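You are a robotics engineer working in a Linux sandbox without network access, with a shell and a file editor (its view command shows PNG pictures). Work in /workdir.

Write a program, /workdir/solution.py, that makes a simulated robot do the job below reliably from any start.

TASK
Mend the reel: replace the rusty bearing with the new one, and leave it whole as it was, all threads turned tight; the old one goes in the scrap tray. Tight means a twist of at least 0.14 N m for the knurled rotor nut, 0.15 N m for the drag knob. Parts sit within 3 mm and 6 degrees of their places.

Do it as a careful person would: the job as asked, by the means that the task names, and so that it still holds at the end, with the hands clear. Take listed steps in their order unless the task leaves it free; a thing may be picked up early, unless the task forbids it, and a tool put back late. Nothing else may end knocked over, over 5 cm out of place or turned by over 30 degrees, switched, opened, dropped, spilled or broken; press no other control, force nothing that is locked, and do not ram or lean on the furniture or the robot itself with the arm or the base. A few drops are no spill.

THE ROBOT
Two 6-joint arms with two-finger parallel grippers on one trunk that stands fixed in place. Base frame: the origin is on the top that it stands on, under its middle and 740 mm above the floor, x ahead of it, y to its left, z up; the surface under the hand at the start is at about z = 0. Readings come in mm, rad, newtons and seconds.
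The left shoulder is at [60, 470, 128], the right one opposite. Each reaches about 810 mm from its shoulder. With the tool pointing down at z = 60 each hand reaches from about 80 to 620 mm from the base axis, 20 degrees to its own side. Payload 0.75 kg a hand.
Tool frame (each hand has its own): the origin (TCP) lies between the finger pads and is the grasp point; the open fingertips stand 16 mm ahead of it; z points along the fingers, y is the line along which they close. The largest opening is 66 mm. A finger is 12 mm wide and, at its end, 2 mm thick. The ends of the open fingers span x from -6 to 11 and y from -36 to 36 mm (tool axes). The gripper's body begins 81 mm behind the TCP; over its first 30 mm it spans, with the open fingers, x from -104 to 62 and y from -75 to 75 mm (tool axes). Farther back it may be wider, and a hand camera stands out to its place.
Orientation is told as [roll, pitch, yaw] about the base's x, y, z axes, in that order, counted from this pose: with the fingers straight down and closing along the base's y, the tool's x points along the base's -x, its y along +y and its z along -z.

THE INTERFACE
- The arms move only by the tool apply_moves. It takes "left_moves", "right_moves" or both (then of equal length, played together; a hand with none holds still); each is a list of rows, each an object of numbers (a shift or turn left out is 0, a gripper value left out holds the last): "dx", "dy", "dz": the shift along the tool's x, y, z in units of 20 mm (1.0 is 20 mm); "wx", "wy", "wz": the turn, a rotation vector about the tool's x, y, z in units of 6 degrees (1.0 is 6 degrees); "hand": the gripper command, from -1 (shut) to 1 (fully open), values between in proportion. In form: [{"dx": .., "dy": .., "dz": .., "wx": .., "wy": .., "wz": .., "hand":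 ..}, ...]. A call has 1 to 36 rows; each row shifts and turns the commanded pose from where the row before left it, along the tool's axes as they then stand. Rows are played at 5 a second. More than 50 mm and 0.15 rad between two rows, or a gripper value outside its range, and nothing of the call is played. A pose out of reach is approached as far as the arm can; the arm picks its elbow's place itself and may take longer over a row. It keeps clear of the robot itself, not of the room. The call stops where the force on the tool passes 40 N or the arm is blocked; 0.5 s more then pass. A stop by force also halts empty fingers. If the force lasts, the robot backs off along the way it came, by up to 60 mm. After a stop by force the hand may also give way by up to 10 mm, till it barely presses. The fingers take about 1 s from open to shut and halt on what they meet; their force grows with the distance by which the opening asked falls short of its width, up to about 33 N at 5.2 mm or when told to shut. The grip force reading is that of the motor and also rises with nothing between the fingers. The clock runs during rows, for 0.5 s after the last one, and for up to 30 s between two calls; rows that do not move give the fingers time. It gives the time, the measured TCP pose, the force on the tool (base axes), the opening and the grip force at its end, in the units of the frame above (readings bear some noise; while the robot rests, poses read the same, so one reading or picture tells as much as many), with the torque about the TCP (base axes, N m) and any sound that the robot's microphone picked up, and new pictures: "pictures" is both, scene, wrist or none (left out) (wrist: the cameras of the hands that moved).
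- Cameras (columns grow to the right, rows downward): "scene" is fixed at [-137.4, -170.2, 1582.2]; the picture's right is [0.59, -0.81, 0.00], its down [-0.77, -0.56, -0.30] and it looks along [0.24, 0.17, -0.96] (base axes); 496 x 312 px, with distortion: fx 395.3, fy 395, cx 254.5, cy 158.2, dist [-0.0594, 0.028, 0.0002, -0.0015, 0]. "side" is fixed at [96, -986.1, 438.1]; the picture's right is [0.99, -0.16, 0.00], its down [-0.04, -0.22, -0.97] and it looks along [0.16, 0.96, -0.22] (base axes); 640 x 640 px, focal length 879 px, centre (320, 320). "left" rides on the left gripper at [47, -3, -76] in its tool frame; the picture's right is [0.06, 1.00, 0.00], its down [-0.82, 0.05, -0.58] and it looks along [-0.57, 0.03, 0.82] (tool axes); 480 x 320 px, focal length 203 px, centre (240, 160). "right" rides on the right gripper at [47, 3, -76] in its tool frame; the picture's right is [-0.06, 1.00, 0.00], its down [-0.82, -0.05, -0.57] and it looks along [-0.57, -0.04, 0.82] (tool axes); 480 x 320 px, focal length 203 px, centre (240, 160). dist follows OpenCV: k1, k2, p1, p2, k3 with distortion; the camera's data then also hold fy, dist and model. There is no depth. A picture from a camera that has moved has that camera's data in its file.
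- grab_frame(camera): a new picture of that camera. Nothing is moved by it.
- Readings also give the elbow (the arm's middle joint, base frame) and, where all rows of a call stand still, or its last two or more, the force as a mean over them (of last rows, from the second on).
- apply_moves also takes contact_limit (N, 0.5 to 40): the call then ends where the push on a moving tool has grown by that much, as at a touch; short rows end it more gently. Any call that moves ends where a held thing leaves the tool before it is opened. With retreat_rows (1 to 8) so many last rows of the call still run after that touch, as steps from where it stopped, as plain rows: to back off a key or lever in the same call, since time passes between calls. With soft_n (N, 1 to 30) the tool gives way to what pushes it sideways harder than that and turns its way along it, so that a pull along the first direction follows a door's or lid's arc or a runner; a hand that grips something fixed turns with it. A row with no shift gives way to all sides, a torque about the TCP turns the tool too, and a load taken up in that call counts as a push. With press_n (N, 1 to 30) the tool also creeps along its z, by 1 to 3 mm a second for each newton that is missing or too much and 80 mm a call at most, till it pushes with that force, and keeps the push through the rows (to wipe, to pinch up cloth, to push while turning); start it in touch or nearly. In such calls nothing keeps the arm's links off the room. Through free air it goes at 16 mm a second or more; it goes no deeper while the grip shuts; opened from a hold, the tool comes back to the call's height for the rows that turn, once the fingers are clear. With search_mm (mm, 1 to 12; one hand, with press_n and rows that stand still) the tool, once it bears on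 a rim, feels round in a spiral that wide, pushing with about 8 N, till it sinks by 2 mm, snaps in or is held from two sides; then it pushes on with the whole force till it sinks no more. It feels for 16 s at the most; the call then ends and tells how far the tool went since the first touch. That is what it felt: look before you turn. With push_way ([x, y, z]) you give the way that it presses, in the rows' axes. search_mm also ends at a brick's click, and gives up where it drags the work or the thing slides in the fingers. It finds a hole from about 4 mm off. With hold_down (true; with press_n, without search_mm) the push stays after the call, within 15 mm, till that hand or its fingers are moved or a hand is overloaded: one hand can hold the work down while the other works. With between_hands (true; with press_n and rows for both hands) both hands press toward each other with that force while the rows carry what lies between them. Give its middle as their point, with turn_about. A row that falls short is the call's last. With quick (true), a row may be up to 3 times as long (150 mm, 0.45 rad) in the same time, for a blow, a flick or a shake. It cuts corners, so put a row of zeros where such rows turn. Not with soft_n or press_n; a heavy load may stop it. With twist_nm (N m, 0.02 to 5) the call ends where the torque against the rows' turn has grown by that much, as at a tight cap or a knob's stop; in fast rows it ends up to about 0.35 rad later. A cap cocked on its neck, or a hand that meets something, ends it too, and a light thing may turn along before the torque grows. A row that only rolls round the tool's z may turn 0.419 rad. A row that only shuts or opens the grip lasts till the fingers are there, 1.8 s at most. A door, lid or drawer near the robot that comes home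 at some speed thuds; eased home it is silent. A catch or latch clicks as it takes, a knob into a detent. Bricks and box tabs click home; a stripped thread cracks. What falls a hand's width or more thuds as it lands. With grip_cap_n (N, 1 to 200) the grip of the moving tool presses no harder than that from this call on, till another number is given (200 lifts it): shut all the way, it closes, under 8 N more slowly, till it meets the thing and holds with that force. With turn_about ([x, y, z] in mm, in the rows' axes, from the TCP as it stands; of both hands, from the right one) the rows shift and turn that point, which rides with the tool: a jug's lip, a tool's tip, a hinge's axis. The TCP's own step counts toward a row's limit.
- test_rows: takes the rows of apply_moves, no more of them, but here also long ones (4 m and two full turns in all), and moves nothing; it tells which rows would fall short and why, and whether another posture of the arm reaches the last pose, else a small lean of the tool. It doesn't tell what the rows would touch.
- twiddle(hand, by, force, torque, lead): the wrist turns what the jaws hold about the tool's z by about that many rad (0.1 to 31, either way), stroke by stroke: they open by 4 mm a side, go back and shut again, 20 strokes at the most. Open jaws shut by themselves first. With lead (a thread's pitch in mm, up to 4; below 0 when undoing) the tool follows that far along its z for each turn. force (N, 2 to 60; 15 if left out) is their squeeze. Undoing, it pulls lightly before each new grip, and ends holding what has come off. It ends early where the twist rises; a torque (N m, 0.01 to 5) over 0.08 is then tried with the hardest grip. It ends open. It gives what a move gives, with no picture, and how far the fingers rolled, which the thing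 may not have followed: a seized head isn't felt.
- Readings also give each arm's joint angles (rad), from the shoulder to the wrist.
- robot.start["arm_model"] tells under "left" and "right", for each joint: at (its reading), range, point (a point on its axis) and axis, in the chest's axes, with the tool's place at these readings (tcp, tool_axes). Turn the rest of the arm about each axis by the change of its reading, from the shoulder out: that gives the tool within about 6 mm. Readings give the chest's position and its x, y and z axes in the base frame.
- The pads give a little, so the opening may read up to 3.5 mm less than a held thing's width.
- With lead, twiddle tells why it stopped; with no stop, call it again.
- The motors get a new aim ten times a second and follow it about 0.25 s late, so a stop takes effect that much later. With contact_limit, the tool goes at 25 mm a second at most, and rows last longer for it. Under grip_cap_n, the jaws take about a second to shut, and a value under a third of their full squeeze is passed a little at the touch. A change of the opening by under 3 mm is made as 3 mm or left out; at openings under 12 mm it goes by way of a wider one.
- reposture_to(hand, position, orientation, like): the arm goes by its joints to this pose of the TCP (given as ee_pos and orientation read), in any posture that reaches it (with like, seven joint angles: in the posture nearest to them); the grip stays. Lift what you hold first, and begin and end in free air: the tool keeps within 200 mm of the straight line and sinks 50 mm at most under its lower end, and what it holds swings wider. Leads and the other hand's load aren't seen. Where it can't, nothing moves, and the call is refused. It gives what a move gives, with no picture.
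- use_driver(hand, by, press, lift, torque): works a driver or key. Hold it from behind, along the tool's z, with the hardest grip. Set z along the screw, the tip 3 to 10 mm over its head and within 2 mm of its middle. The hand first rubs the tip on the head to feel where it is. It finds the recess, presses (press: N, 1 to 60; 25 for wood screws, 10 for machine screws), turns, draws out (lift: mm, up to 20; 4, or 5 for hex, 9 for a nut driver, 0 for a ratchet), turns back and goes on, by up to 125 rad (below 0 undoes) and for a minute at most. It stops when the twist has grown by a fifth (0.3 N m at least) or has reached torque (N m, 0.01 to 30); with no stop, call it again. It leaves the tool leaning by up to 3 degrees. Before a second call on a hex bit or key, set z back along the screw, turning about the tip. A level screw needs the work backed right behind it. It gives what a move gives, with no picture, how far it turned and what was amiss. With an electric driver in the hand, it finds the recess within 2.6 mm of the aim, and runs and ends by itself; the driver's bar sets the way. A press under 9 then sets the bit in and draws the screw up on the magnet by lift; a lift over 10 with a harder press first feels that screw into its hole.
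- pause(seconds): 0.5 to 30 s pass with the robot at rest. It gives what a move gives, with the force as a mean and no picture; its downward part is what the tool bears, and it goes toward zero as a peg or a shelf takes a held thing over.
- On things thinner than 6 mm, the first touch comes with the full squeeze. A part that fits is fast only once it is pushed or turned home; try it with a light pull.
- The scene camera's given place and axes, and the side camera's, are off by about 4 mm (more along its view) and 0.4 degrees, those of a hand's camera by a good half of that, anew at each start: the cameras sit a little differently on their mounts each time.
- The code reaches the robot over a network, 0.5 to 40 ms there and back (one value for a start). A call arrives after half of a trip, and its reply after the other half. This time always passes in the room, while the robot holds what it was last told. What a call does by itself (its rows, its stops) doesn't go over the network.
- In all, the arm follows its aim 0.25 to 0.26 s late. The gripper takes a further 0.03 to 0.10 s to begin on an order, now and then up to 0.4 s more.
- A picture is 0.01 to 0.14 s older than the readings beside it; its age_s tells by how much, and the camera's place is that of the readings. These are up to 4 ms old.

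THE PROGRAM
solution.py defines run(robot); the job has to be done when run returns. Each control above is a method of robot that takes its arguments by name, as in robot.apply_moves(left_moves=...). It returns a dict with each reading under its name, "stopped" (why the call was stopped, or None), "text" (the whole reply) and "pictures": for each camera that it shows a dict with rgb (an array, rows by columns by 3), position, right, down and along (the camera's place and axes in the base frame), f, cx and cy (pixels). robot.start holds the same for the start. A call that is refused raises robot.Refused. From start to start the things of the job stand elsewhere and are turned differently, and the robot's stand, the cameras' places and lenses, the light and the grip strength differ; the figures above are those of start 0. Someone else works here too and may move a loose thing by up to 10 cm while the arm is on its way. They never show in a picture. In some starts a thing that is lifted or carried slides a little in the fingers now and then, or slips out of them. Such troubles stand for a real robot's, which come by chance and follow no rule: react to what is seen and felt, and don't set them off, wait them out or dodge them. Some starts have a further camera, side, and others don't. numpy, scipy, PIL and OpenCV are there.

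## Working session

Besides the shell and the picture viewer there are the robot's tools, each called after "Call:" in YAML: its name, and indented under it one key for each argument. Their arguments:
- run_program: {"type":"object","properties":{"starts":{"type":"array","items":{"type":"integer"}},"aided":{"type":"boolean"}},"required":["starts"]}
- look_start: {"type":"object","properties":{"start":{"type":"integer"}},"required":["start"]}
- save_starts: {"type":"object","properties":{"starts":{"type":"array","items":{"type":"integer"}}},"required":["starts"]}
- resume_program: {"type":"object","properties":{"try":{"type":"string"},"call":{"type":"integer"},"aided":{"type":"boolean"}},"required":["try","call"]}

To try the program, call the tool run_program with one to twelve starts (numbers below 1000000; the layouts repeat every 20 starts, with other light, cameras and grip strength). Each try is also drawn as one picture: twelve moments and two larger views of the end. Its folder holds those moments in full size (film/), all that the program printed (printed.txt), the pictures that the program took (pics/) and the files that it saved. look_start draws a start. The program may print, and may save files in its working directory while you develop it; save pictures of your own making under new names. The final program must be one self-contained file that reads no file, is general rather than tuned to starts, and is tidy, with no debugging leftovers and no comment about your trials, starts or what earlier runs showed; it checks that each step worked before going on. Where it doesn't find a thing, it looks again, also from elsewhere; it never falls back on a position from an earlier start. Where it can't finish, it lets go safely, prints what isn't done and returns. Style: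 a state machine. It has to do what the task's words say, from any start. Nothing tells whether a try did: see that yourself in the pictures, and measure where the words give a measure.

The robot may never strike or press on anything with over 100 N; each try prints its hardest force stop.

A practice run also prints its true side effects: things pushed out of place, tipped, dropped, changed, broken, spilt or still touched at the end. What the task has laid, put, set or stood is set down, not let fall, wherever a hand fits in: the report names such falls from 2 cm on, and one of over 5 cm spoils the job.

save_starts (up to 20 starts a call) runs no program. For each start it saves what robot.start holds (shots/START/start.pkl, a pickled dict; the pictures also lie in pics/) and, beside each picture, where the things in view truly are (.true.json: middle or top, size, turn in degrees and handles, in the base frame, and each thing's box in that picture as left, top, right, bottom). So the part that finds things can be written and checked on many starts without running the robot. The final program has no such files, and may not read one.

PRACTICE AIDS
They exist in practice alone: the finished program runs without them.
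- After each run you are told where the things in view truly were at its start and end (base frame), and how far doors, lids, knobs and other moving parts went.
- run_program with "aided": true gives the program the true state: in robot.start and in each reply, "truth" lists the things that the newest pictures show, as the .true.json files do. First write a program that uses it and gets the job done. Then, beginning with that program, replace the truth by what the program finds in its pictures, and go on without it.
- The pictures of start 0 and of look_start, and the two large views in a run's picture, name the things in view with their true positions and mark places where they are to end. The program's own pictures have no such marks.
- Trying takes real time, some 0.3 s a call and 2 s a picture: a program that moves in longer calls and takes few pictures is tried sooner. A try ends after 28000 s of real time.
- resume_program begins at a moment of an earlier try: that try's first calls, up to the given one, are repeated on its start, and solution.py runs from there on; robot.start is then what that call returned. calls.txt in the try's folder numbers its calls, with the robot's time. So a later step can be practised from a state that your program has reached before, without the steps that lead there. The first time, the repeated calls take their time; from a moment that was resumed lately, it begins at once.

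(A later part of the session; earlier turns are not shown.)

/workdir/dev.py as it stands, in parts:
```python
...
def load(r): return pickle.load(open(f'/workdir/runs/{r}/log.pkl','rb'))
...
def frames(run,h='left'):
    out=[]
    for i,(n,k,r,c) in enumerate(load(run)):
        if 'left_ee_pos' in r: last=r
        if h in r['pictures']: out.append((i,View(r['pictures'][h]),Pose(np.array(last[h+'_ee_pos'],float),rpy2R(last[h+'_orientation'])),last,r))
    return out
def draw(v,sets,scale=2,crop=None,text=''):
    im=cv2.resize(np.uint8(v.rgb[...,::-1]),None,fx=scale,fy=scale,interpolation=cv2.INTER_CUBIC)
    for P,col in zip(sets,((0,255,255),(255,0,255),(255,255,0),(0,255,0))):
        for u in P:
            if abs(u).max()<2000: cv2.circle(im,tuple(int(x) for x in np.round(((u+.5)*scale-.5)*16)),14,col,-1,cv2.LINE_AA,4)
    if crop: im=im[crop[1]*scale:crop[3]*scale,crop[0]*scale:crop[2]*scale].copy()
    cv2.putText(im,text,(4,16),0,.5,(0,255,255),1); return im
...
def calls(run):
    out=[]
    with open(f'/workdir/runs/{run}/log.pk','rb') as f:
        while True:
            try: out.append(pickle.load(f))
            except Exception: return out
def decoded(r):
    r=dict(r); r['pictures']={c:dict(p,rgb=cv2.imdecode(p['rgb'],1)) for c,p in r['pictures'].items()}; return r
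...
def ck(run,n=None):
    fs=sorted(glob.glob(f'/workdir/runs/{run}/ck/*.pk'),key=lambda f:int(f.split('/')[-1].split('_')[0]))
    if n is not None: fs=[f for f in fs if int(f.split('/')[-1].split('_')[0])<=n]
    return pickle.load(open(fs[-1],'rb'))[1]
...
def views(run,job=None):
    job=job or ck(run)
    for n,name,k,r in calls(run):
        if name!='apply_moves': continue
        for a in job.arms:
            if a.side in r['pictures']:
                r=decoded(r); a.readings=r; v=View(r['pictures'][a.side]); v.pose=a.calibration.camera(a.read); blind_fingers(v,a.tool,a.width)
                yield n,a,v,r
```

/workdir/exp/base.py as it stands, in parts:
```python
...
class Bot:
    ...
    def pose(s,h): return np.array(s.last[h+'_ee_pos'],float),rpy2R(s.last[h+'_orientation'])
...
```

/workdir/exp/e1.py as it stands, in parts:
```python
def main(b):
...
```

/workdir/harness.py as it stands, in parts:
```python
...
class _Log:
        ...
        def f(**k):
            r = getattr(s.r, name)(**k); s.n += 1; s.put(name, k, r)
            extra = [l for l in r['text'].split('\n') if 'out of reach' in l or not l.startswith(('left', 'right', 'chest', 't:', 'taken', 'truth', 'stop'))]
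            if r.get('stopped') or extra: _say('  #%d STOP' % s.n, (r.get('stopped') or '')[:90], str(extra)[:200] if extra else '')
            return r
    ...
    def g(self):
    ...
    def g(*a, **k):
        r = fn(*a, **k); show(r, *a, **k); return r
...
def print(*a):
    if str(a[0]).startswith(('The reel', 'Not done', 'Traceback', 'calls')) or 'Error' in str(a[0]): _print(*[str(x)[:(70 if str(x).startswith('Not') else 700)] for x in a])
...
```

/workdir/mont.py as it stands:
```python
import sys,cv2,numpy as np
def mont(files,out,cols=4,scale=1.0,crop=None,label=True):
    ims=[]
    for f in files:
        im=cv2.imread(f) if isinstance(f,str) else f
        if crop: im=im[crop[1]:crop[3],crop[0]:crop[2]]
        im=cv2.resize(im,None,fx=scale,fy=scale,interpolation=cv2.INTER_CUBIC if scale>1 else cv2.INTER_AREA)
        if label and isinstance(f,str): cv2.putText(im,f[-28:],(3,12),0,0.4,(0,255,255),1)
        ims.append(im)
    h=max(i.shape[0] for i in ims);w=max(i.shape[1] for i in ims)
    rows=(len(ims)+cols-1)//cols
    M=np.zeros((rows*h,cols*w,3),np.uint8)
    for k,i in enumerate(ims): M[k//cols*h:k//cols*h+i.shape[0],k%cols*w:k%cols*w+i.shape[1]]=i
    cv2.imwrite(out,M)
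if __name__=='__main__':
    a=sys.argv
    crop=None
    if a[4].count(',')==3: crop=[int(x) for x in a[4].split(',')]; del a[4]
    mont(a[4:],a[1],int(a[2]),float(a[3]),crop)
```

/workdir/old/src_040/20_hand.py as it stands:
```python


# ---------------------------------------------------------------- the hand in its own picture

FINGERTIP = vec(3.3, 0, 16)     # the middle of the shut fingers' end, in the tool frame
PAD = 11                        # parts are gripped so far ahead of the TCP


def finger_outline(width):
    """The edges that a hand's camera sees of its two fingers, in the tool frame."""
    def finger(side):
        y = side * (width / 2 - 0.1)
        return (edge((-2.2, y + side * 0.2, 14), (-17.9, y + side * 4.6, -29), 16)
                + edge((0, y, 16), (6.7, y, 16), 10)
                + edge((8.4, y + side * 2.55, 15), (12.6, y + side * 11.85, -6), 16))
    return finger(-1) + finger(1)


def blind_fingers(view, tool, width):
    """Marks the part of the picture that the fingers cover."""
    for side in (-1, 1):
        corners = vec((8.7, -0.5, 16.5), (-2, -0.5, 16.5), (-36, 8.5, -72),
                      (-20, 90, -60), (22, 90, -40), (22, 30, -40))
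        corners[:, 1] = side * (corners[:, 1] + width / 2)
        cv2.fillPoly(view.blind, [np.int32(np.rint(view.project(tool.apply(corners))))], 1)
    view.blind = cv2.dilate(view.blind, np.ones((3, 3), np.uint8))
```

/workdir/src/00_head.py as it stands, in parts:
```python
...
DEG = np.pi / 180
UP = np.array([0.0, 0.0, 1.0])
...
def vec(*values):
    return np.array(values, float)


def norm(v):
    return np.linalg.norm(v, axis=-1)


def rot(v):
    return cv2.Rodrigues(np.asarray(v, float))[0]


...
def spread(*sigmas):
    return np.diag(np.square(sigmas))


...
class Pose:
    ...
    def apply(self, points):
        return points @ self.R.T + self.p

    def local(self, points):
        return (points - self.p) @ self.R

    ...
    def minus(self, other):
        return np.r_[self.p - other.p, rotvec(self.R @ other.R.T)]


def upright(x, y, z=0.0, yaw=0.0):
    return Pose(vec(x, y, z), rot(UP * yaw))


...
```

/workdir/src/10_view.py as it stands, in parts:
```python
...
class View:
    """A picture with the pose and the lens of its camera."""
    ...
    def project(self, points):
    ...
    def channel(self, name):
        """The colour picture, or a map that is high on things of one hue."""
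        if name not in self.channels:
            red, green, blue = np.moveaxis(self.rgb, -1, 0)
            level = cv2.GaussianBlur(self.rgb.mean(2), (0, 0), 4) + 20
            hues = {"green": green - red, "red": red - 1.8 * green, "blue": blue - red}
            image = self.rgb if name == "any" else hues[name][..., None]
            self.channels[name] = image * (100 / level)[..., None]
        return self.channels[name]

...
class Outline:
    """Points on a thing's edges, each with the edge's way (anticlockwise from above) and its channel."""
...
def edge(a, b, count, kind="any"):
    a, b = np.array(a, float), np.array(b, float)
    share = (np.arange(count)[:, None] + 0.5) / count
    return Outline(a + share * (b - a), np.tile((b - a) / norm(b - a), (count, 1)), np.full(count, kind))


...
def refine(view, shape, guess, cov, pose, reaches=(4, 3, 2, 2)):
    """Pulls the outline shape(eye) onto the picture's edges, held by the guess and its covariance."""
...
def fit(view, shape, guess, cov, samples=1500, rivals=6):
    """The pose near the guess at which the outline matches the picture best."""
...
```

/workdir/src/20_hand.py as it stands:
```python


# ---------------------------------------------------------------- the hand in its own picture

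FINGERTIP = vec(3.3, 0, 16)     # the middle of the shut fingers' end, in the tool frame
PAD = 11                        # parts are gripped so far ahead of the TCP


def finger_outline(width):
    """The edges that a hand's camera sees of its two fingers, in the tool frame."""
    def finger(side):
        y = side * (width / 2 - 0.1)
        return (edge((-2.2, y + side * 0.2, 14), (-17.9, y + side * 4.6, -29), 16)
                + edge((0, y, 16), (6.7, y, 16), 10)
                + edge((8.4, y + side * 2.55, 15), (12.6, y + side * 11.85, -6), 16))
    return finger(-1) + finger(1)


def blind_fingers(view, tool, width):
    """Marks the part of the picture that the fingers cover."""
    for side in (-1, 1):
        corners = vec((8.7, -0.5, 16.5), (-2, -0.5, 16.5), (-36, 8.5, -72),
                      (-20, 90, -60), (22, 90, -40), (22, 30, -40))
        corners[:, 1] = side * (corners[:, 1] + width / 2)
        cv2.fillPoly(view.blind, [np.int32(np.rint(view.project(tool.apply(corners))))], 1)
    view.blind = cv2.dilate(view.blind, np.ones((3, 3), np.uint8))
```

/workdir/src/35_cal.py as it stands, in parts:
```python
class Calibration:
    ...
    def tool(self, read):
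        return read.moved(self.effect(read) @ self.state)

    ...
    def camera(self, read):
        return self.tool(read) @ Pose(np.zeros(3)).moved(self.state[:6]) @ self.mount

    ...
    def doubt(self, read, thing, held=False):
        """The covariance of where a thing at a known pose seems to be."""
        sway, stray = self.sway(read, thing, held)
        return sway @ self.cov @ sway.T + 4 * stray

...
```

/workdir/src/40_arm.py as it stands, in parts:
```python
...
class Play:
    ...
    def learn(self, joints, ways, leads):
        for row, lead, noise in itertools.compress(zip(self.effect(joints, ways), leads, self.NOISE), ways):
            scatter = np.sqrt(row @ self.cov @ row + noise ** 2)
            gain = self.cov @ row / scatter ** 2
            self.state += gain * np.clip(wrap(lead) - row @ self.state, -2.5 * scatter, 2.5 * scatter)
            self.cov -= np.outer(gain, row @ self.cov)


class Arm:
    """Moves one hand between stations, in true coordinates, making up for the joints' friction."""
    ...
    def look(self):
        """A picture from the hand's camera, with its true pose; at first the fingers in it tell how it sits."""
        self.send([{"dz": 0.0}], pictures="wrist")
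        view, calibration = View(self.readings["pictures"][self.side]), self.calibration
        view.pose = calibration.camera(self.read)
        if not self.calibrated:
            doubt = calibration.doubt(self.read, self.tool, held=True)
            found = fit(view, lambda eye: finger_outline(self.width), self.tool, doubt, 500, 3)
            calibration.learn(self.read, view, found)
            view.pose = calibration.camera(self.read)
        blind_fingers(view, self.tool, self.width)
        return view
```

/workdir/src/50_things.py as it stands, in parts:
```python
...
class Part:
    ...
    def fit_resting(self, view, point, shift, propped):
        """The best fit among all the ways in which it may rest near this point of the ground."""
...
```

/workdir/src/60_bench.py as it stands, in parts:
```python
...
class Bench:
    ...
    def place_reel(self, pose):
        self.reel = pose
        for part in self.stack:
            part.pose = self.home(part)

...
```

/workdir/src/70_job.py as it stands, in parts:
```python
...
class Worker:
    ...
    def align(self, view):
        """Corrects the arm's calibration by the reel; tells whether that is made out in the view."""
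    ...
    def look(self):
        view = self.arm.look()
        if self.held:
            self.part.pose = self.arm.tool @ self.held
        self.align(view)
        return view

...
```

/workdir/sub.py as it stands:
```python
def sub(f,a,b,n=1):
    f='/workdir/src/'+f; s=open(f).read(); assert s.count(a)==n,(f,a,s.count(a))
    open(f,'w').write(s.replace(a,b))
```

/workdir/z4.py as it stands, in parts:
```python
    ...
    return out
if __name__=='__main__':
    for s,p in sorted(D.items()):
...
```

View /workdir/v/a.jpg

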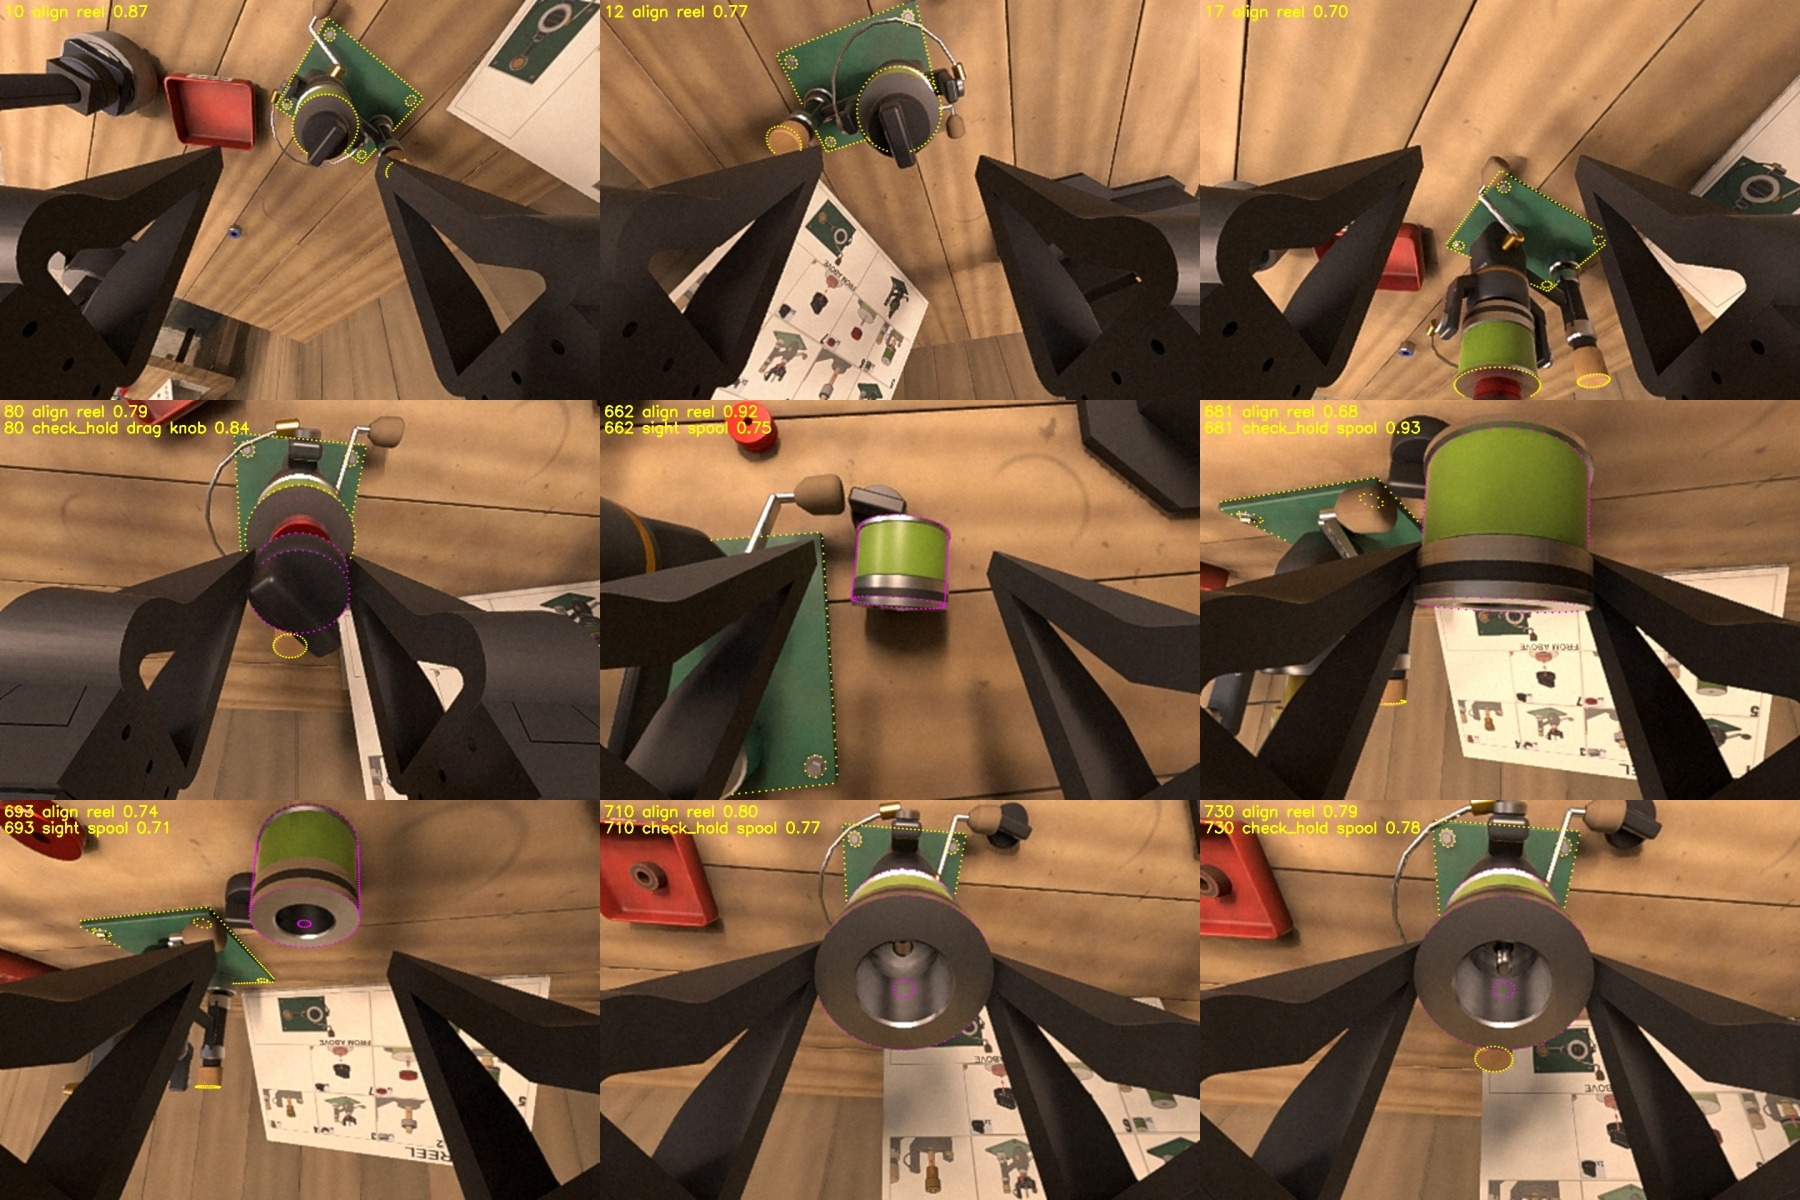

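```bash
cd /workdir && cat > z10.py <<'EOF'
from dev import *
import dev
def head(run,N=26):
    out=[]
    with open(f'runs/{run}/log.pk','rb') as f:
        for i in range(N):
            try: out.append(pickle.load(f))
            except Exception: break
    return out
class Rb:
    def __init__(s): s.r=None
    def apply_moves(s,**k): return s.r
def replay(run,show=False,N=24):
    L=head(run,N); job=ck(run,30); rb=Rb(); side=job.main.side; ims=[]; out=[]
    arm=Arm(rb,side,decoded(L[0][3])); job.arm=arm; job.bench.stack=[p for p in job.bench.parts[:6]]; job.bench.place_reel(job.bench.reel)
    F=[]; _f=dev.fit
    def f2(*a):
        r=_f(*a); F.append((a,r)); return r
    dev.fit=f2
    try:
      for n,name,k,r in L[1:]:
        if name=='apply_moves' and side in r['pictures'] and len(out)<6:
            rb.r=decoded(r); arm.readings=rb.r; F.clear(); v=arm.look(); a,f=F[0]; d=f.pose.minus(a[2]); job.align(v); g=F[-1][1]; e=g.pose.minus(job.bench.reel)
            out.append((n,f.support,f.count,d,g.support,e,arm.calibration.state[:6].copy()))
            if show:
                print(n,'fing %.2f %d'%(f.support,f.count),d[:3],d[3:]/DEG,'| reel %.2f'%g.support,e[:3],'| seat',arm.calibration.state[:3],arm.calibration.state[3:6]/DEG)
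                ims.append(draw(v,[v.project(arm.tool.apply(finger_outline(arm.width).points))],2,(100,80,380,260),str(n)))
    finally: dev.fit=_f
    if show: mont(ims,'v/a.jpg',3)
    return out
if __name__=='__main__': replay(sys.argv[1],True)
EOF
python z10.py 041_start102
```

```text
10 fing 0.82 65 [ 2.65 -2.06  5.91] [0.01 0.01 0.12] | reel 0.87 [ 20.25  20.96 -12.73] | seat [ 3.06 -1.27  5.74] [-0.   -0.04  0.1 ]
12 fing 0.45 35 [-0.48 -0.22 -1.12] [ 0.05  0.23 -0.77] | reel 0.77 [ 3.99  5.38 -0.82] | seat [ 3.03 -1.2   5.15] [-0.23  0.27 -0.36]
15 fing 0.73 56 [ 0.16 -0.69 -0.76] [-0.19  0.03 -0.74] | reel 0.76 [-0.82  0.14  0.03] | seat [ 2.9  -1.38  4.86] [-0.23  0.32 -0.69]
17 fing 0.82 63 [ 0.51  0.39 -0.56] [ 0.06 -0.16 -0.62] | reel 0.70 [ 8.12  0.63 -2.33] | seat [ 2.99 -1.46  4.64] [-0.22  0.42 -0.91]
19 fing 0.89 71 [ 0.66 -0.1  -0.49] [-0.04 -0.11 -0.49] | reel 0.89 [-2.4  -0.59  0.28] | seat [ 3.07 -1.21  4.52] [-0.21  0.41 -1.03]
21 fing 0.87 67 [-0.24  0.88 -0.4 ] [ 0.13  0.01 -0.44] | reel 0.81 [ 1.21 -0.61 -0.18] | seat [ 3.18 -1.33  4.43] [-0.23  0.39 -1.15]
```

View /workdir/v/a.jpg

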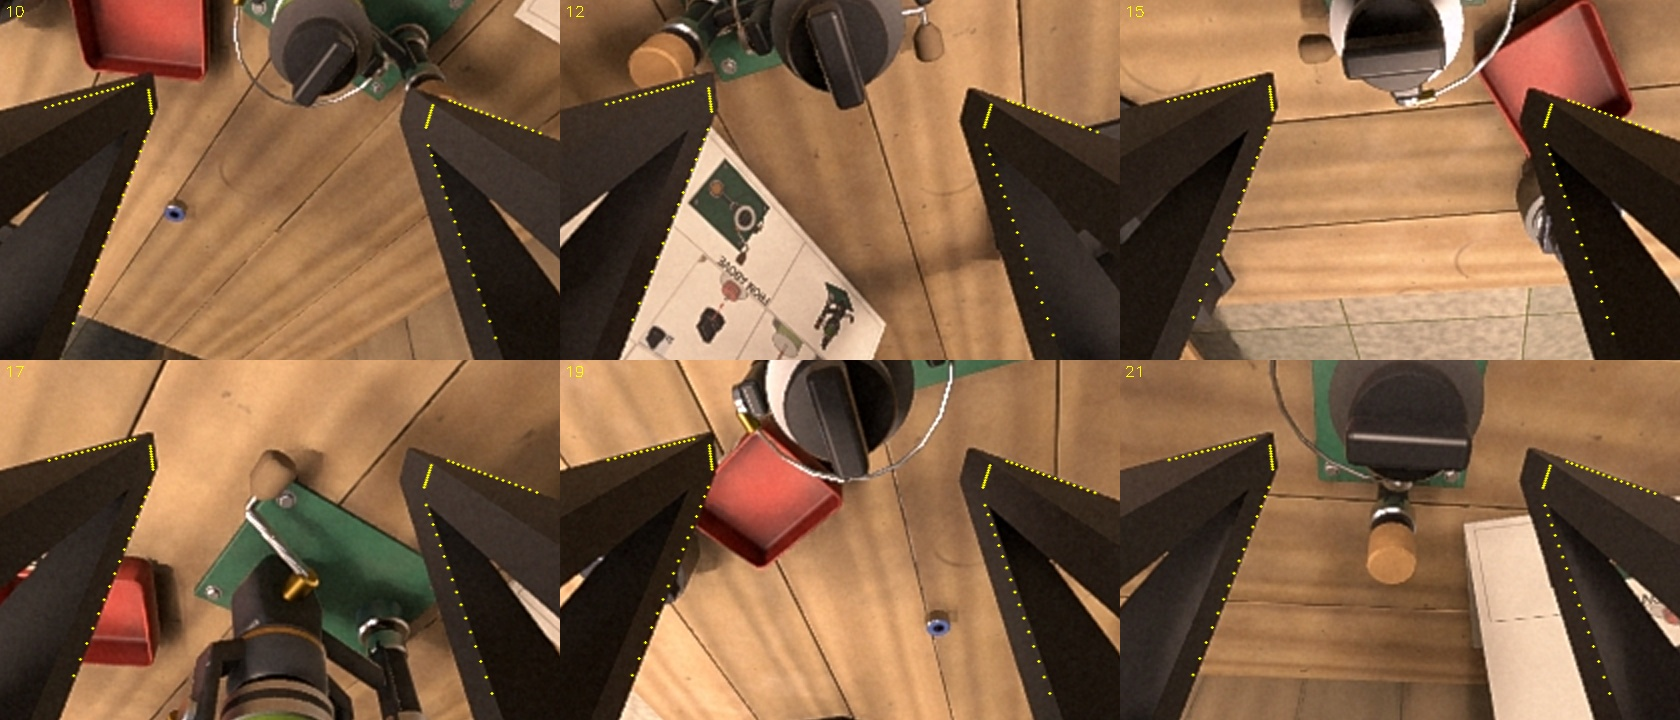

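```bash
cd /workdir && python - <<'EOF'
from sub import sub
sub('10_view.py','''            level = cv2.GaussianBlur(self.rgb.mean(2), (0, 0), 4) + 20
            hues = {"green": green - red, "red": red - 1.8 * green, "blue": blue - red}
''','''            level = cv2.GaussianBlur(self.rgb.mean(2), (0, 0), 4) + 20
            hues = {"green": green - red, "red": red - 1.8 * green,
                    "dark": np.minimum(np.float32(0.5 * np.percentile(red, 80)) - red, 0)}
''')
sub('20_hand.py','''def finger_outline(width):
    """The edges that a hand's camera sees of its two fingers, in the tool frame."""
    def finger(side):
        y = side * (width / 2 - 0.1)
        return (edge((-2.2, y + side * 0.2, 14), (-17.9, y + side * 4.6, -29), 16)
                + edge((0, y, 16), (6.7, y, 16), 10)
                + edge((8.4, y + side * 2.55, 15), (12.6, y + side * 11.85, -6), 16))
    return finger(-1) + finger(1)
''','''def finger_outline(width, kind):
    """The edges that a hand's camera sees of its two fingers, in the tool frame."""
    def finger(side):
        y = side * (width / 2 - 0.1)
        edges = (edge((-17.9, y + side * 4.6, -29), (-2.2, y + side * 0.2, 14), 16, kind)
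                 + edge((0, y, 16), (6.7, y, 16), 10, kind)
                 + edge((8.4, y + side * 2.55, 15), (12.6, y + side * 11.85, -6), 16, kind))
        return Outline(edges.points, -side * edges.ways, edges.kinds)
    return finger(-1) + finger(1)


def fit_fingers(view, tool, width, cov):
    """Edges within the fingers run beside their outline, so their dark shape is found first."""
    rough = fit(view, lambda eye: finger_outline(width, "dark"), tool, cov)
    return refine(view, lambda eye: finger_outline(width, "any"), tool, cov, rough.pose, (2, 2, 2))
''')
sub('40_arm.py','''            found = fit(view, lambda eye: finger_outline(self.width), self.tool, doubt, 500, 3)
            calibration.learn(self.read, view, found)
''','''            calibration.learn(self.read, view, fit_fingers(view, self.tool, self.width, doubt))
''')
EOF
grep -n '"blue"' src/*.py | cut -c1-150
cat > z11.py <<'EOF'
from z10 import *
import dev
seen=set(); R={'old':[],'new':[]}; sup=[]
for d in sorted(glob.glob('runs/0[34]*/log.pk'))[::-1]:
    run=d.split('/')[1]; s=run.split('start')[1]
    L=head(run,24)
    if s in seen or not L or L[0][0]: continue
    seen.add(s); start=decoded(L[0][3]); arm=Arm(None,'left',start); P=[start]+[decoded(r) for n,name,k,r in L[1:] if name=='apply_moves' and 'left' in r['pictures']][:6]
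    E={'old':[],'new':[]}
    for r in P:
        arm.readings=r; v=View(r['pictures']['left']); v.pose=arm.calibration.camera(arm.read); cov=arm.calibration.doubt(arm.read,arm.tool,held=True)
        for k,f in (('old',fit(v,lambda e:finger_outline(arm.width,'any'),arm.tool,cov,500,3)),('new',fit_fingers(v,arm.tool,arm.width,cov))):
            E[k].append(arm.tool.local(f.pose.p))
        sup.append((fit(v,lambda e:finger_outline(arm.width,'dark'),arm.tool,cov).support,f.support))
    m=np.median(E['new'],0)
    for k in E:
        e=norm(np.array(E[k])-m); R[k]+=list(e)
        if e.max()>1.2: print(run,k,e)
for k in R: print(k,len(R[k]),np.percentile(R[k],(50,90,99,100)))
print(np.percentile(sup,(0,1,10,50),axis=0))
EOF
python z11.py
```

```text
src/55_spot.py:5:COLOURS = ("other", "dark", "wood", "white", "grey", "blue", "red", "green")
src/55_spot.py:105:    "new bearing": Pattern("grey", [(ring(9, 16, 16).points, {"blue": 1, "grey": 0.7}),
041_start102 old [ 5.23 13.35  2.04  0.06  7.4   0.04  0.03]
old 306 [ 0.08  0.18  1.96 13.35]
new 306 [0.08 0.17 0.29 0.33]
[[0.61 0.84]
 [0.62 0.86]
 [0.73 0.95]
 [0.89 0.99]]
```

```bash
cd /workdir && cat > z12.py <<'EOF'
from dev import *
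def view_at(run,n):
    job=ck(run,n-1)
    with open(f'runs/{run}/log.pk','rb') as f:
        while True:
            m,name,k,r=pickle.load(f)
            if m==n: break
    a=[a for a in job.arms if a.side in r['pictures']][0]; r=decoded(r); a.readings=r; v=View(r['pictures'][a.side]); v.pose=a.calibration.camera(a.read); blind_fingers(v,a.tool,a.width); job.arm=a
    return job,a,v,r
def over(part,pose): return Pose(pose.apply(UP*part.height), pose.R@rot([np.pi,0,0]))
if __name__=='__main__':
  for run,n,flip in (('041_start103',681,1),('041_start103',693,1),('040_start88',668,0),('040_start88',688,0)):
    job,a,v,r=view_at(run,n); part=job.part
    g=a.tool@job.held if n in (681,688) else upright(115.8,252.6,0) if n==693 else part.fit_resting(v,vec(387,228,0),5,True).pose
    if flip: g=over(part,g)
    f=fit(v,part.outline,g,spread(2,2,2,3*DEG,3*DEG,3*DEG),3000); e=f.pose.local(v.pose.p); u=e[:2]/norm(e[:2])
    zs=np.arange(-1,47,.25); px=v.project(f.pose.apply(np.array([(*28.6*u,z) for z in zs])))
    c=cv2.remap(v.rgb,np.float32(px[None]),None,cv2.INTER_CUBIC)[0]; s=norm(c[2:]-c[:-2])
    print(run,n,'%.2f'%f.support,[(float(zs[i+1]),int(s[i])) for i in range(1,len(s)-1) if s[i]>=s[i-1] and s[i]>s[i+1] and s[i]>6])
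EOF
python z12.py
```

```text
041_start103 681 0.97 [(0.5, 156), (1.25, 16), (2.25, 13), (2.75, 6), (3.5, 10), (4.25, 10), (5.0, 111), (5.75, 11), (10.25, 110), (12.0, 9), (12.5, 7), (16.0, 7), (16.75, 62), (17.25, 52), (21.5, 9), (22.0, 6), (22.5, 8), (24.25, 6), (24.75, 6), (25.5, 8), (26.0, 6), (31.75, 6), (34.25, 6), (38.5, 8), (39.5, 9), (40.5, 9), (45.75, 49)]
041_start103 693 0.69 [(1.0, 62), (2.25, 7), (4.25, 11), (6.0, 50), (7.25, 8), (12.25, 14), (39.5, 6), (41.25, 71), (44.0, 76), (46.0, 22)]
040_start88 668 0.65 [(-0.25, 9), (0.75, 49), (1.5, 23), (2.75, 58), (3.5, 16), (15.5, 6), (18.5, 6), (31.0, 45), (32.0, 21), (33.5, 8), (34.25, 10), (39.0, 13), (40.0, 67), (41.25, 8), (44.0, 11), (45.25, 68), (46.25, 20)]
040_start88 688 1.00 [(46.25, 20)]
```

```bash
cd /workdir; ls; wc -l src/*; cat z12.py; cat exp/h6.py; df -h . | tail -1
```

```text
a1.py
a2.py
a3.py
a4.py
a5.py
a6.py
build.py
c1.py
c2.py
c3.py
c4.py
c5.py
c6.py
c7.py
d1.py
d2.py
d3.py
d4.py
dev.py
dump.py
exp
f1.py
f2.py
f3.py
g2.py
g3.py
g4.py
g5.py
g6.py
g7.py
g8.py
g9.py
harness.py
k1.py
k2.py
kin.py
lg.py
m1.py
m2.py
mo.py
mont.py
n1.py
n2.py
n3.py
n4.py
n5.py
old
pics
q1.py
q2.py
q3.py
r1.py
r2.py
r3.py
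r4.py
r5.py
runs
s1.py
sh.sh
sheet.py
shots
sl.py
sm.py
smoke.py
solution.py
src
start0
sub.py
t0.py
t1.py
tr.py
v
vis.py
y1.py
y10.py
y2.py
y3.py
y4.py
y5.py
y6.py
y7.py
y8.py
y9.py
z1.py
z10.py
z11.py
z12.py
z2.py
z3.py
z4.py
z5.py
z6.py
z7.py
z8.py
z9.py
    86 src/00_head.py
   249 src/10_view.py
    33 src/20_hand.py
    53 src/30_kin.py
    68 src/35_cal.py
   238 src/40_arm.py
   301 src/50_things.py
   169 src/55_spot.py
   224 src/60_bench.py
   698 src/70_job.py
  2119 total
from dev import *
def view_at(run,n):
    job=ck(run,n-1)
    with open(f'runs/{run}/log.pk','rb') as f:
        while True:
            m,name,k,r=pickle.load(f)
            if m==n: break
    a=[a for a in job.arms if a.side in r['pictures']][0]; r=decoded(r); a.readings=r; v=View(r['pictures'][a.side]); v.pose=a.calibration.camera(a.read); blind_fingers(v,a.tool,a.width); job.arm=a
    return job,a,v,r
def over(part,pose): return Pose(pose.apply(UP*part.height), pose.R@rot([np.pi,0,0]))
if __name__=='__main__':
  for run,n,flip in (('041_start103',681,1),('041_start103',693,1),('040_start88',668,0),('040_start88',688,0)):
    job,a,v,r=view_at(run,n); part=job.part
    g=a.tool@job.held if n in (681,688) else upright(115.8,252.6,0) if n==693 else part.fit_resting(v,vec(387,228,0),5,True).pose
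    if flip: g=over(part,g)
    f=fit(v,part.outline,g,spread(2,2,2,3*DEG,3*DEG,3*DEG),3000); e=f.pose.local(v.pose.p); u=e[:2]/norm(e[:2])
    zs=np.arange(-1,47,.25); px=v.project(f.pose.apply(np.array([(*28.6*u,z) for z in zs])))
    c=cv2.remap(v.rgb,np.float32(px[None]),None,cv2.INTER_CUBIC)[0]; s=norm(c[2:]-c[:-2])
    print(run,n,'%.2f'%f.support,[(float(zs[i+1]),int(s[i])) for i in range(1,len(s)-1) if s[i]>=s[i-1] and s[i]>s[i+1] and s[i]>6])
_RESUME=('039_start88',647,'choose')
def _hook(job):
    L=job.robot; L.n=656
    for a in job.arms:
        a.readings=L.start; a.aim=a.read; a.play.restart(a.aim.p)
    job.arm=job.main; job.held=None
    b=job.bench; sp=[p for p in b.parts if p.name=='spool'][0]; job.part=sp
    _say([(p.name,p.place,p.pose.p) for p in b.parts])
    b.put(sp,'lost',upright(380,215,120))
    Job.survey=Job.choose; job.run()
_HOOK=_hook
/dev/vda        252G   63G   19G  78% /
```

```bash
cd /workdir; cat src/50_things.py
```

```text
# ---------------------------------------------------------------- the things of the job

@dataclass
class Solid:
    """A rounded box that stands on the table; its two x faces may slope inward."""
    pose: Pose
    x: tuple = (0, 0)
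    y: tuple = (0, 0)
    radius: float = 0.0
    top: float = 0.0
    slopes: tuple = (0, 0)

    def distance(self, points):
        x, y, z = np.moveaxis(self.pose.local(points), -1, 0)
        level = np.clip(z, 0, self.top)
        dx = np.maximum(self.x[0] + self.slopes[0] * level - x, x - self.x[1] + self.slopes[1] * level)
        dy = np.maximum(self.y[0] - y, y - self.y[1])
        flat = np.hypot(np.maximum(dx, 0), np.maximum(dy, 0)) + np.minimum(np.maximum(dx, dy), 0) - self.radius
        over = z - self.top
        return np.hypot(np.maximum(flat, 0), np.maximum(over, 0)) + np.minimum(np.maximum(flat, over), 0)

    def corners(self):
        rim = ring(self.radius, 0, 12).points
        corners = [(x, y, z) for z in (0, self.top) for x in self.x + vec(z, -z) * self.slopes for y in self.y]
        return self.pose.apply(np.vstack([rim + corner for corner in corners]))


@dataclass(eq=False)
class Part:
    """A round part that rides on the reel's shaft. Its heights count from its foot."""
    name: str
    seat: float             # the height of its foot when it is home
    height: float
    width: float            # where the fingers take it
    grip: float             # the TCP's height then
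    rings: tuple            # radius and height of each round edge
    body: tuple             # radius, bottom and top of each cylinder that it is made of
    tilts: tuple            # at which it may come to rest, in degrees; none over 90 if both its ends are alike
    thread: float = 0.0     # the length of its thread
    clarity: float = 0.85   # the share of its outline that shows in a picture, as a rule
    blue: tuple = (0, 99)   # the limits of blue over red where it is bluest
    pose: Pose = None
    place: str = "shaft"    # or "hand", "table", "tray", "lost"
    home: bool = True       # on its seat, and tight if it has a thread
    handled: int = 0        # how often it has been gone for
    blanks: tuple = ()      # points at which it has been looked for in vain
    by_faces: bool = False  # whether it lies on its side and is taken by its two ends
    keyed = False           # whether its turn about the shaft matters
    LEANS = (23, 45, 67, 113, 135, 157)     # the tilts that are tried if it may be propped up or poised on its rim

    @property
    def over(self):
        """How far it stands over its seat."""
        return round(self.pose.p[2] - self.seat, 3)

    @property
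    def span(self):
        """Its size between the fingers."""
        return self.height if self.by_faces else self.width

    def top(self, pose):
        """The height of what the fingers have to pass."""
        return pose.apply(self.corners())[:, 2].max()

    def fits(self, width):
        """Whether fingers that have shut to this width can be holding it."""
        return self.span - 7 < width < self.span + 2

    def shows(self, found, share):
        """Whether a fit has found this share of what shows of it as a rule."""
        return found.support > share * self.clarity and found.count > 22

    def evidence(self, view, found):
        """How strongly a fit's edges and colours speak for it: about 12 from close by, 3 for a mere likeness."""
        on, around = view.colours(found.pose.apply(Part.corners(self)))
        if min(len(on), len(around)) < 20 or not self.blue[0] < np.percentile(on[:, 2] / on[:, 0], 80) < self.blue[1]:
            return 0.0
        ratios = np.log(on[:, None] / around)
        contrast = np.median(np.percentile(norm(ratios - ratios.mean(2, keepdims=True) / 2), 5, axis=1))
        in_view = view.sees(view.project(found.pose.apply(self.outline(found.pose.local(view.pose.p)).points))).mean()
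        return (found.count * max(found.support / self.clarity - 0.55, 0) * np.clip(2.5 * in_view - 0.75, 0, 1)
                * np.clip(1.4 * contrast - 0.07, 0.2 * (self.width > 50), 0.35))

    def middle(self, pose):
        return pose.apply(UP * self.height / 2)

    def outline(self, eye):
        """Its round edges and its flanks; an edge within a face is lost where the eye only grazes that."""
        edges = [ring(radius, z, 48 if radius > 10 else 16) for radius, z in self.rings
                 if abs(eye[2] - z) > 0.3 * norm(eye) or not any(r > radius and abs(h - z) < 1 for r, h in self.rings)]
        away = norm(eye[:2])
        for radius, bottom, top in self.body:
            if radius > 10 and away > 0.6 * abs(eye[2] - top) + radius:
                for side in (-1, 1):
                    foot = rot(side * np.arccos(radius / away) * UP) @ vec(*eye[:2], 0) * radius / away
                    edges.append(edge(foot + UP * (bottom + 1), foot + UP * (top - 1), int((top - bottom) / 1.6)))
        outline = sum(edges[1:], edges[0])
        return outline[~hidden(eye, outline.points, self.cylinders())]

    def cylinders(self, foot=(0, 0, 0)):
        return [(foot[0], foot[1], radius - 0.3, foot[2] + bottom + 0.3, foot[2] + top - 0.3)
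                for radius, bottom, top in self.body]

    def corners(self):
        return np.vstack([ring(radius, z, 12).points for radius, *ends in self.body for z in ends])

    def solid(self, pose):
        middle, corners = self.middle(pose), pose.apply(self.corners())
        return Solid(upright(*middle[:2]), radius=norm((corners - middle)[:, :2]).max(), top=self.top(pose))

    def resting(self, axes, point):
        """Its pose with these axes when it rests on the ground at this point."""
        foot = point - axes[:, 2] * self.height / 2
        return Pose(vec(*foot[:2], point[2] - (self.corners() @ axes[2]).min()), axes)

    def holds(self):
        """The ways to take it: its pose, whether by its faces, and the least angle between its axis and the hand's.

        When it lies on its side, either of two like ends may be its top.
        """
        if abs(self.pose.R[2, 2]) > 0.2:
            return [(self.pose, False, 0)]
        swapped = Pose(self.pose.apply(UP * self.height), rot(np.pi * UP) @ self.pose.R)
        return [(self.pose, False, 0), (self.pose, True, 0)] + [(swapped, False, 0)] * (max(self.tilts) == 90)

    def grip_point(self, pose):
        """The point of its axis that is to lie between the finger pads."""
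        return self.middle(pose) if self.by_faces else pose.apply(UP * (self.grip - PAD))

    def doubt(self, pose, shift, turn=4 * DEG):
        """The covariance of a resting pose whose place and turn are known so well."""
        if tipped(pose):
            return spread(shift, shift, 2, 4 * DEG, 4 * DEG, turn)
        return spread(shift, shift, 1, 0.5 * DEG, 0.5 * DEG, self.keyed * turn + 1e-3)

    def rests(self, propped):
        """The ways in which it may come to rest: its heading, its tilt and its turn about its own axis, in degrees."""
        tilts = self.tilts + tuple(lean for lean in self.LEANS if propped and lean < max(self.tilts))
        return [(way, tilt, 0) for tilt in tilts for way in range(0, 360, 30 if tilt % 180 else 360)]

    def fit_resting(self, view, point, shift, propped):
        """The best fit among all the ways in which it may rest near this point of the ground."""
        fits = []
        for way, tilt, turn in self.rests(propped):
            guess = self.resting(Rotation.from_euler("ZYZ", vec(way, tilt, turn) * DEG).as_matrix(), point)
            cov = self.doubt(guess, shift, 12 * DEG)
            fits.append(fit(view, self.outline, guess, cov, 300 if tilt % 180 and not self.keyed else 900, 2))
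            fits[-1].merit -= 4 * (tilt in self.LEANS)
        return max(fits, key=lambda found: found.merit)


class Rotor(Part):
    """A cup with two arms along its x and the bail between them, toward its -y."""

    keyed = True
    BAIL = vec(47.9, 55.8, 52.5)    # its two half axes and its height
    BOXES = np.array([[(-45.5, 45.5), (-8.2, 8.2), (17.5, 25)],     # the bridge through the cup
                      [(38.2, 45.5), (-8.2, 8.2), (17.5, 58)],      # the two arms
                      [(-45.5, -38.2), (-8.2, 8.2), (17.5, 58)],
                      [(-51.8, -45.3), (-15.8, -4.8), (50.5, 54)]])  # the line roller

    def holds(self):
        """Once it has toppled it is taken by its skirt, from the side, since its arms are in the way from its top."""
        return [(self.pose, False, 87 * DEG * toppled(self.pose))]

    def grip_point(self, pose):
        return pose.apply(3 * UP) if toppled(pose) else super().grip_point(pose)

    def rests(self, propped):
        """It stands, or leans on its bail, or lies with its bail up, or stands on its arms."""
        lies = ((0, 0), (60, 60), (60, 90), (60, 120), (90, -90), (118, -90), (180, 0))
        return [(way, *lie) for lie in lies for way in range(0, 360, 30)]

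    def fit_turn(self, view, pose):
        """Its round cup matches a picture at any turn, so that is searched for apart, once the cup has been found."""
        ways = np.kron(np.eye(2), pose.R)
        cov = ways @ spread(0.4, 0.4, 0.4, DEG / 3, DEG / 3, 25 * DEG) @ ways.T
        return max((refine(view, self.outline, pose, cov, pose @ upright(0, 0, 0, turn * DEG))
                    for turn in range(-50, 51, 5)), key=lambda found: found.merit)

    def bail(self):
        wire = ring(1, 0, 64)[36:61]
        return Outline(wire.points * self.BAIL + UP * self.BAIL, wire.ways * self.BAIL / self.BAIL[1], wire.kinds)

    def outline(self, eye):
        extra, wire = box_outline(eye, self.BOXES), self.bail()
        across = np.cross(wire.ways, eye - wire.points)
        for side in (-1.1, 1.1):
            extra = extra + Outline(wire.points + side * across / norm(across)[:, None], wire.ways, wire.kinds)
        return super().outline(eye) + extra[~hidden(eye, extra.points, self.cylinders())]

    def top(self, pose):
        return super().top(pose) if tipped(pose) else pose.p[2] + self.rings[0][1]

    def corners(self):
        arms = [(side * x, y, z) for side in (-1, 1) for y in (-8, 8) for x, z in ((42, 20), (50, 46), (50, 59))]
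        return np.vstack([super().corners(), self.bail().points[::3], arms])

    def solid(self, pose):
        if tipped(pose):
            return super().solid(pose)
        return Solid(upright(*pose.p[:2], 0, heading(pose)), (0, 0), (-10, 0), 48, pose.p[2] + self.height)


def tipped(pose):
    """Whether a part's axis is far from plumb."""
    return norm(pose.R[:2, 2]) > 0.12


def toppled(pose):
    """Whether a part is tipped too far to fall back onto its foot."""
    return pose.R[2, 2] < 0.8


def heading(pose):
    """The way that a thing points, seen from above: that of its x, or of its axis if it is tipped."""
    x, y, _ = pose.R[:, 2 if tipped(pose) else 0]
    return np.arctan2(y, x)


def squared(held):
    """A part's pose in the tool frame once the fingers have shut on it and centred it between them."""
    axis = held.R[:, 2]
    return Pose(held.p * [1, 0, 1], rot(np.cross(axis, axis * [1, 0, 1])) @ held.R)


def reel_parts():
    """The parts on the shaft from the bottom up, and the new bearing."""
    races = tuple(itertools.product((6.25, 8.36, 11.9), (0, 16)))
    bearing = (95, 16, 27.5, 23.5, ((13.9, 0.2), (13.7, 15.6), *races), ((13.9, 0, 16),), (0, 90))
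    stack = [
        Part("rusty bearing", *bearing, blue=(0, 0.97)),
        Rotor("rotor", 90, 60, 56, 28, ((23.5, 29.5), (6.17, 29.5), (27.6, 24.3), (27.4, 0.5), (20, 0)),
              ((25, 20, 29), (27.4, 0, 24)), (0,), clarity=0.7),
        Part("rotor nut", 119, 36, 27, 39, ((10.85, 0.4), (6.16, 0), (13.1, 20.4), (13.1, 36), (6.16, 35.9)),
             ((11, 0, 20), (13.4, 20, 36)), (0, 90, 180), thread=6),
        Part("spool", 126, 46, 57.5, 44, ((28.65, 0.6), (15, 0), (28.85, 45.5), (3.43, 46)), ((28.8, 0, 45),),
             (0, 90, 180)),
        Part("drag pack", 172, 12, 31.5, 19.5, ((15.75, 0.8), (3.45, 0), (15.45, 12), (3.45, 12)), ((15.8, 0, 12),),
             (0, 90)),
        Part("drag knob", 184, 28, 39, 18, ((19.55, 0.6), (3.45, 0), (18.4, 12.8)), ((19.3, 0, 13), (5, 13, 28)),
             (0, 90, 128, 180), thread=6, clarity=0.73)]
    return stack, Part("new bearing", *bearing, blue=(0.73, 99), place="table", home=False)


PLATE_X, PLATE_Y, PLATE_TOP = (-39.1, 129.6), (-64.3, 64.3), 6.7
CORK = vec(99.8, 0, 148)
SLEEVE_TOP, SHAFT_TOP = 158.0, 194.0
TRAY_FLOOR = 4.0
PITCH = 1.0


def rectangle(x, y):
    return [(x[0], y[0]), (x[1], y[0]), (x[1], y[1]), (x[0], y[1])]


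def reel_outline(eye, spool=True, cylinders=((0, 0, 28.5, 95, 171),)):
    """The green plate with its screws, the rod's cork end and the spool's rim, where no cylinder hides them."""
    outline = ring(13.8, CORK[2], 32, CORK[:2]) + ring(28.9, 171.3, 60)[:60 * spool]
    corners = rectangle(PLATE_X, PLATE_Y)
    facing = (eye[1] < PLATE_Y[0], eye[0] > PLATE_X[1], eye[1] > PLATE_Y[1], eye[0] < PLATE_X[0])
    for a, b, near in zip(corners, corners[1:] + corners[:1], facing):
        z = 2.2 if near else PLATE_TOP
        outline = outline + edge((*a, z), (*b, z), 30, "green")
    for screw in rectangle((-26.6, 117.1), (-51.9, 51.9)):
        outline = outline + ring(6.95, 7.9, 10, screw)
    return outline[~hidden(eye, outline.points, [(0, 0, 28.5, 30, 95), (100, 0, 13.5, 0, 146), *cylinders])]


def stand_solids(reel):
    """Plate, gear housing, sleeve, shaft, rod and crank."""
    return [Solid(reel, PLATE_X, PLATE_Y, 0, 10), Solid(reel, radius=30, top=95),
            Solid(reel, radius=6, top=SLEEVE_TOP), Solid(reel, radius=3, top=SHAFT_TOP),
            Solid(reel, (0, 100), (0, 0), 8, 80), Solid(reel, (100, 100), (0, 0), 16, CORK[2]),
            Solid(reel, (-60, 0), (35, 55), 6, 60), Solid(reel, (-62, -62), (60, 80), 14, 60)]


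def robot_solids():
    """The trunk's foot, its joint and its pole, which leans back; and each arm's plate and the box behind it."""
    solids = [Solid(upright(0, 0), radius=55, top=60), Solid(upright(0, 0), radius=40, top=110),
              Solid(upright(27, 0), radius=28, top=600, slopes=(-0.36, 0.36))]
    for y in (-470, 470):
        solids += [Solid(upright(60, y), radius=105, top=30), Solid(upright(60, y), (-190, -60), (-35, 35), 38, 92)]
    return solids


def tray_outline(eye):
    corners = rectangle((-60, 60), (-50, 50))
    facing = (eye[1] < -50, eye[0] > 60, eye[1] > 50, eye[0] < -60)
    edges = []
    for a, b, near in zip(corners, corners[1:] + corners[:1], facing):
        z = 1 if near else 29
        edges.append(edge((*a, z), (*b, z), 24, "red")[3:-3])
    return sum(edges[1:], edges[0])


def tray_solids(tray):
    return ([Solid(tray, (x, x), (-48, 48), 3, 30) for x in (-58, 58)]
            + [Solid(tray, (-58, 58), (y, y), 3, 30) for y in (-48, 48)])
```

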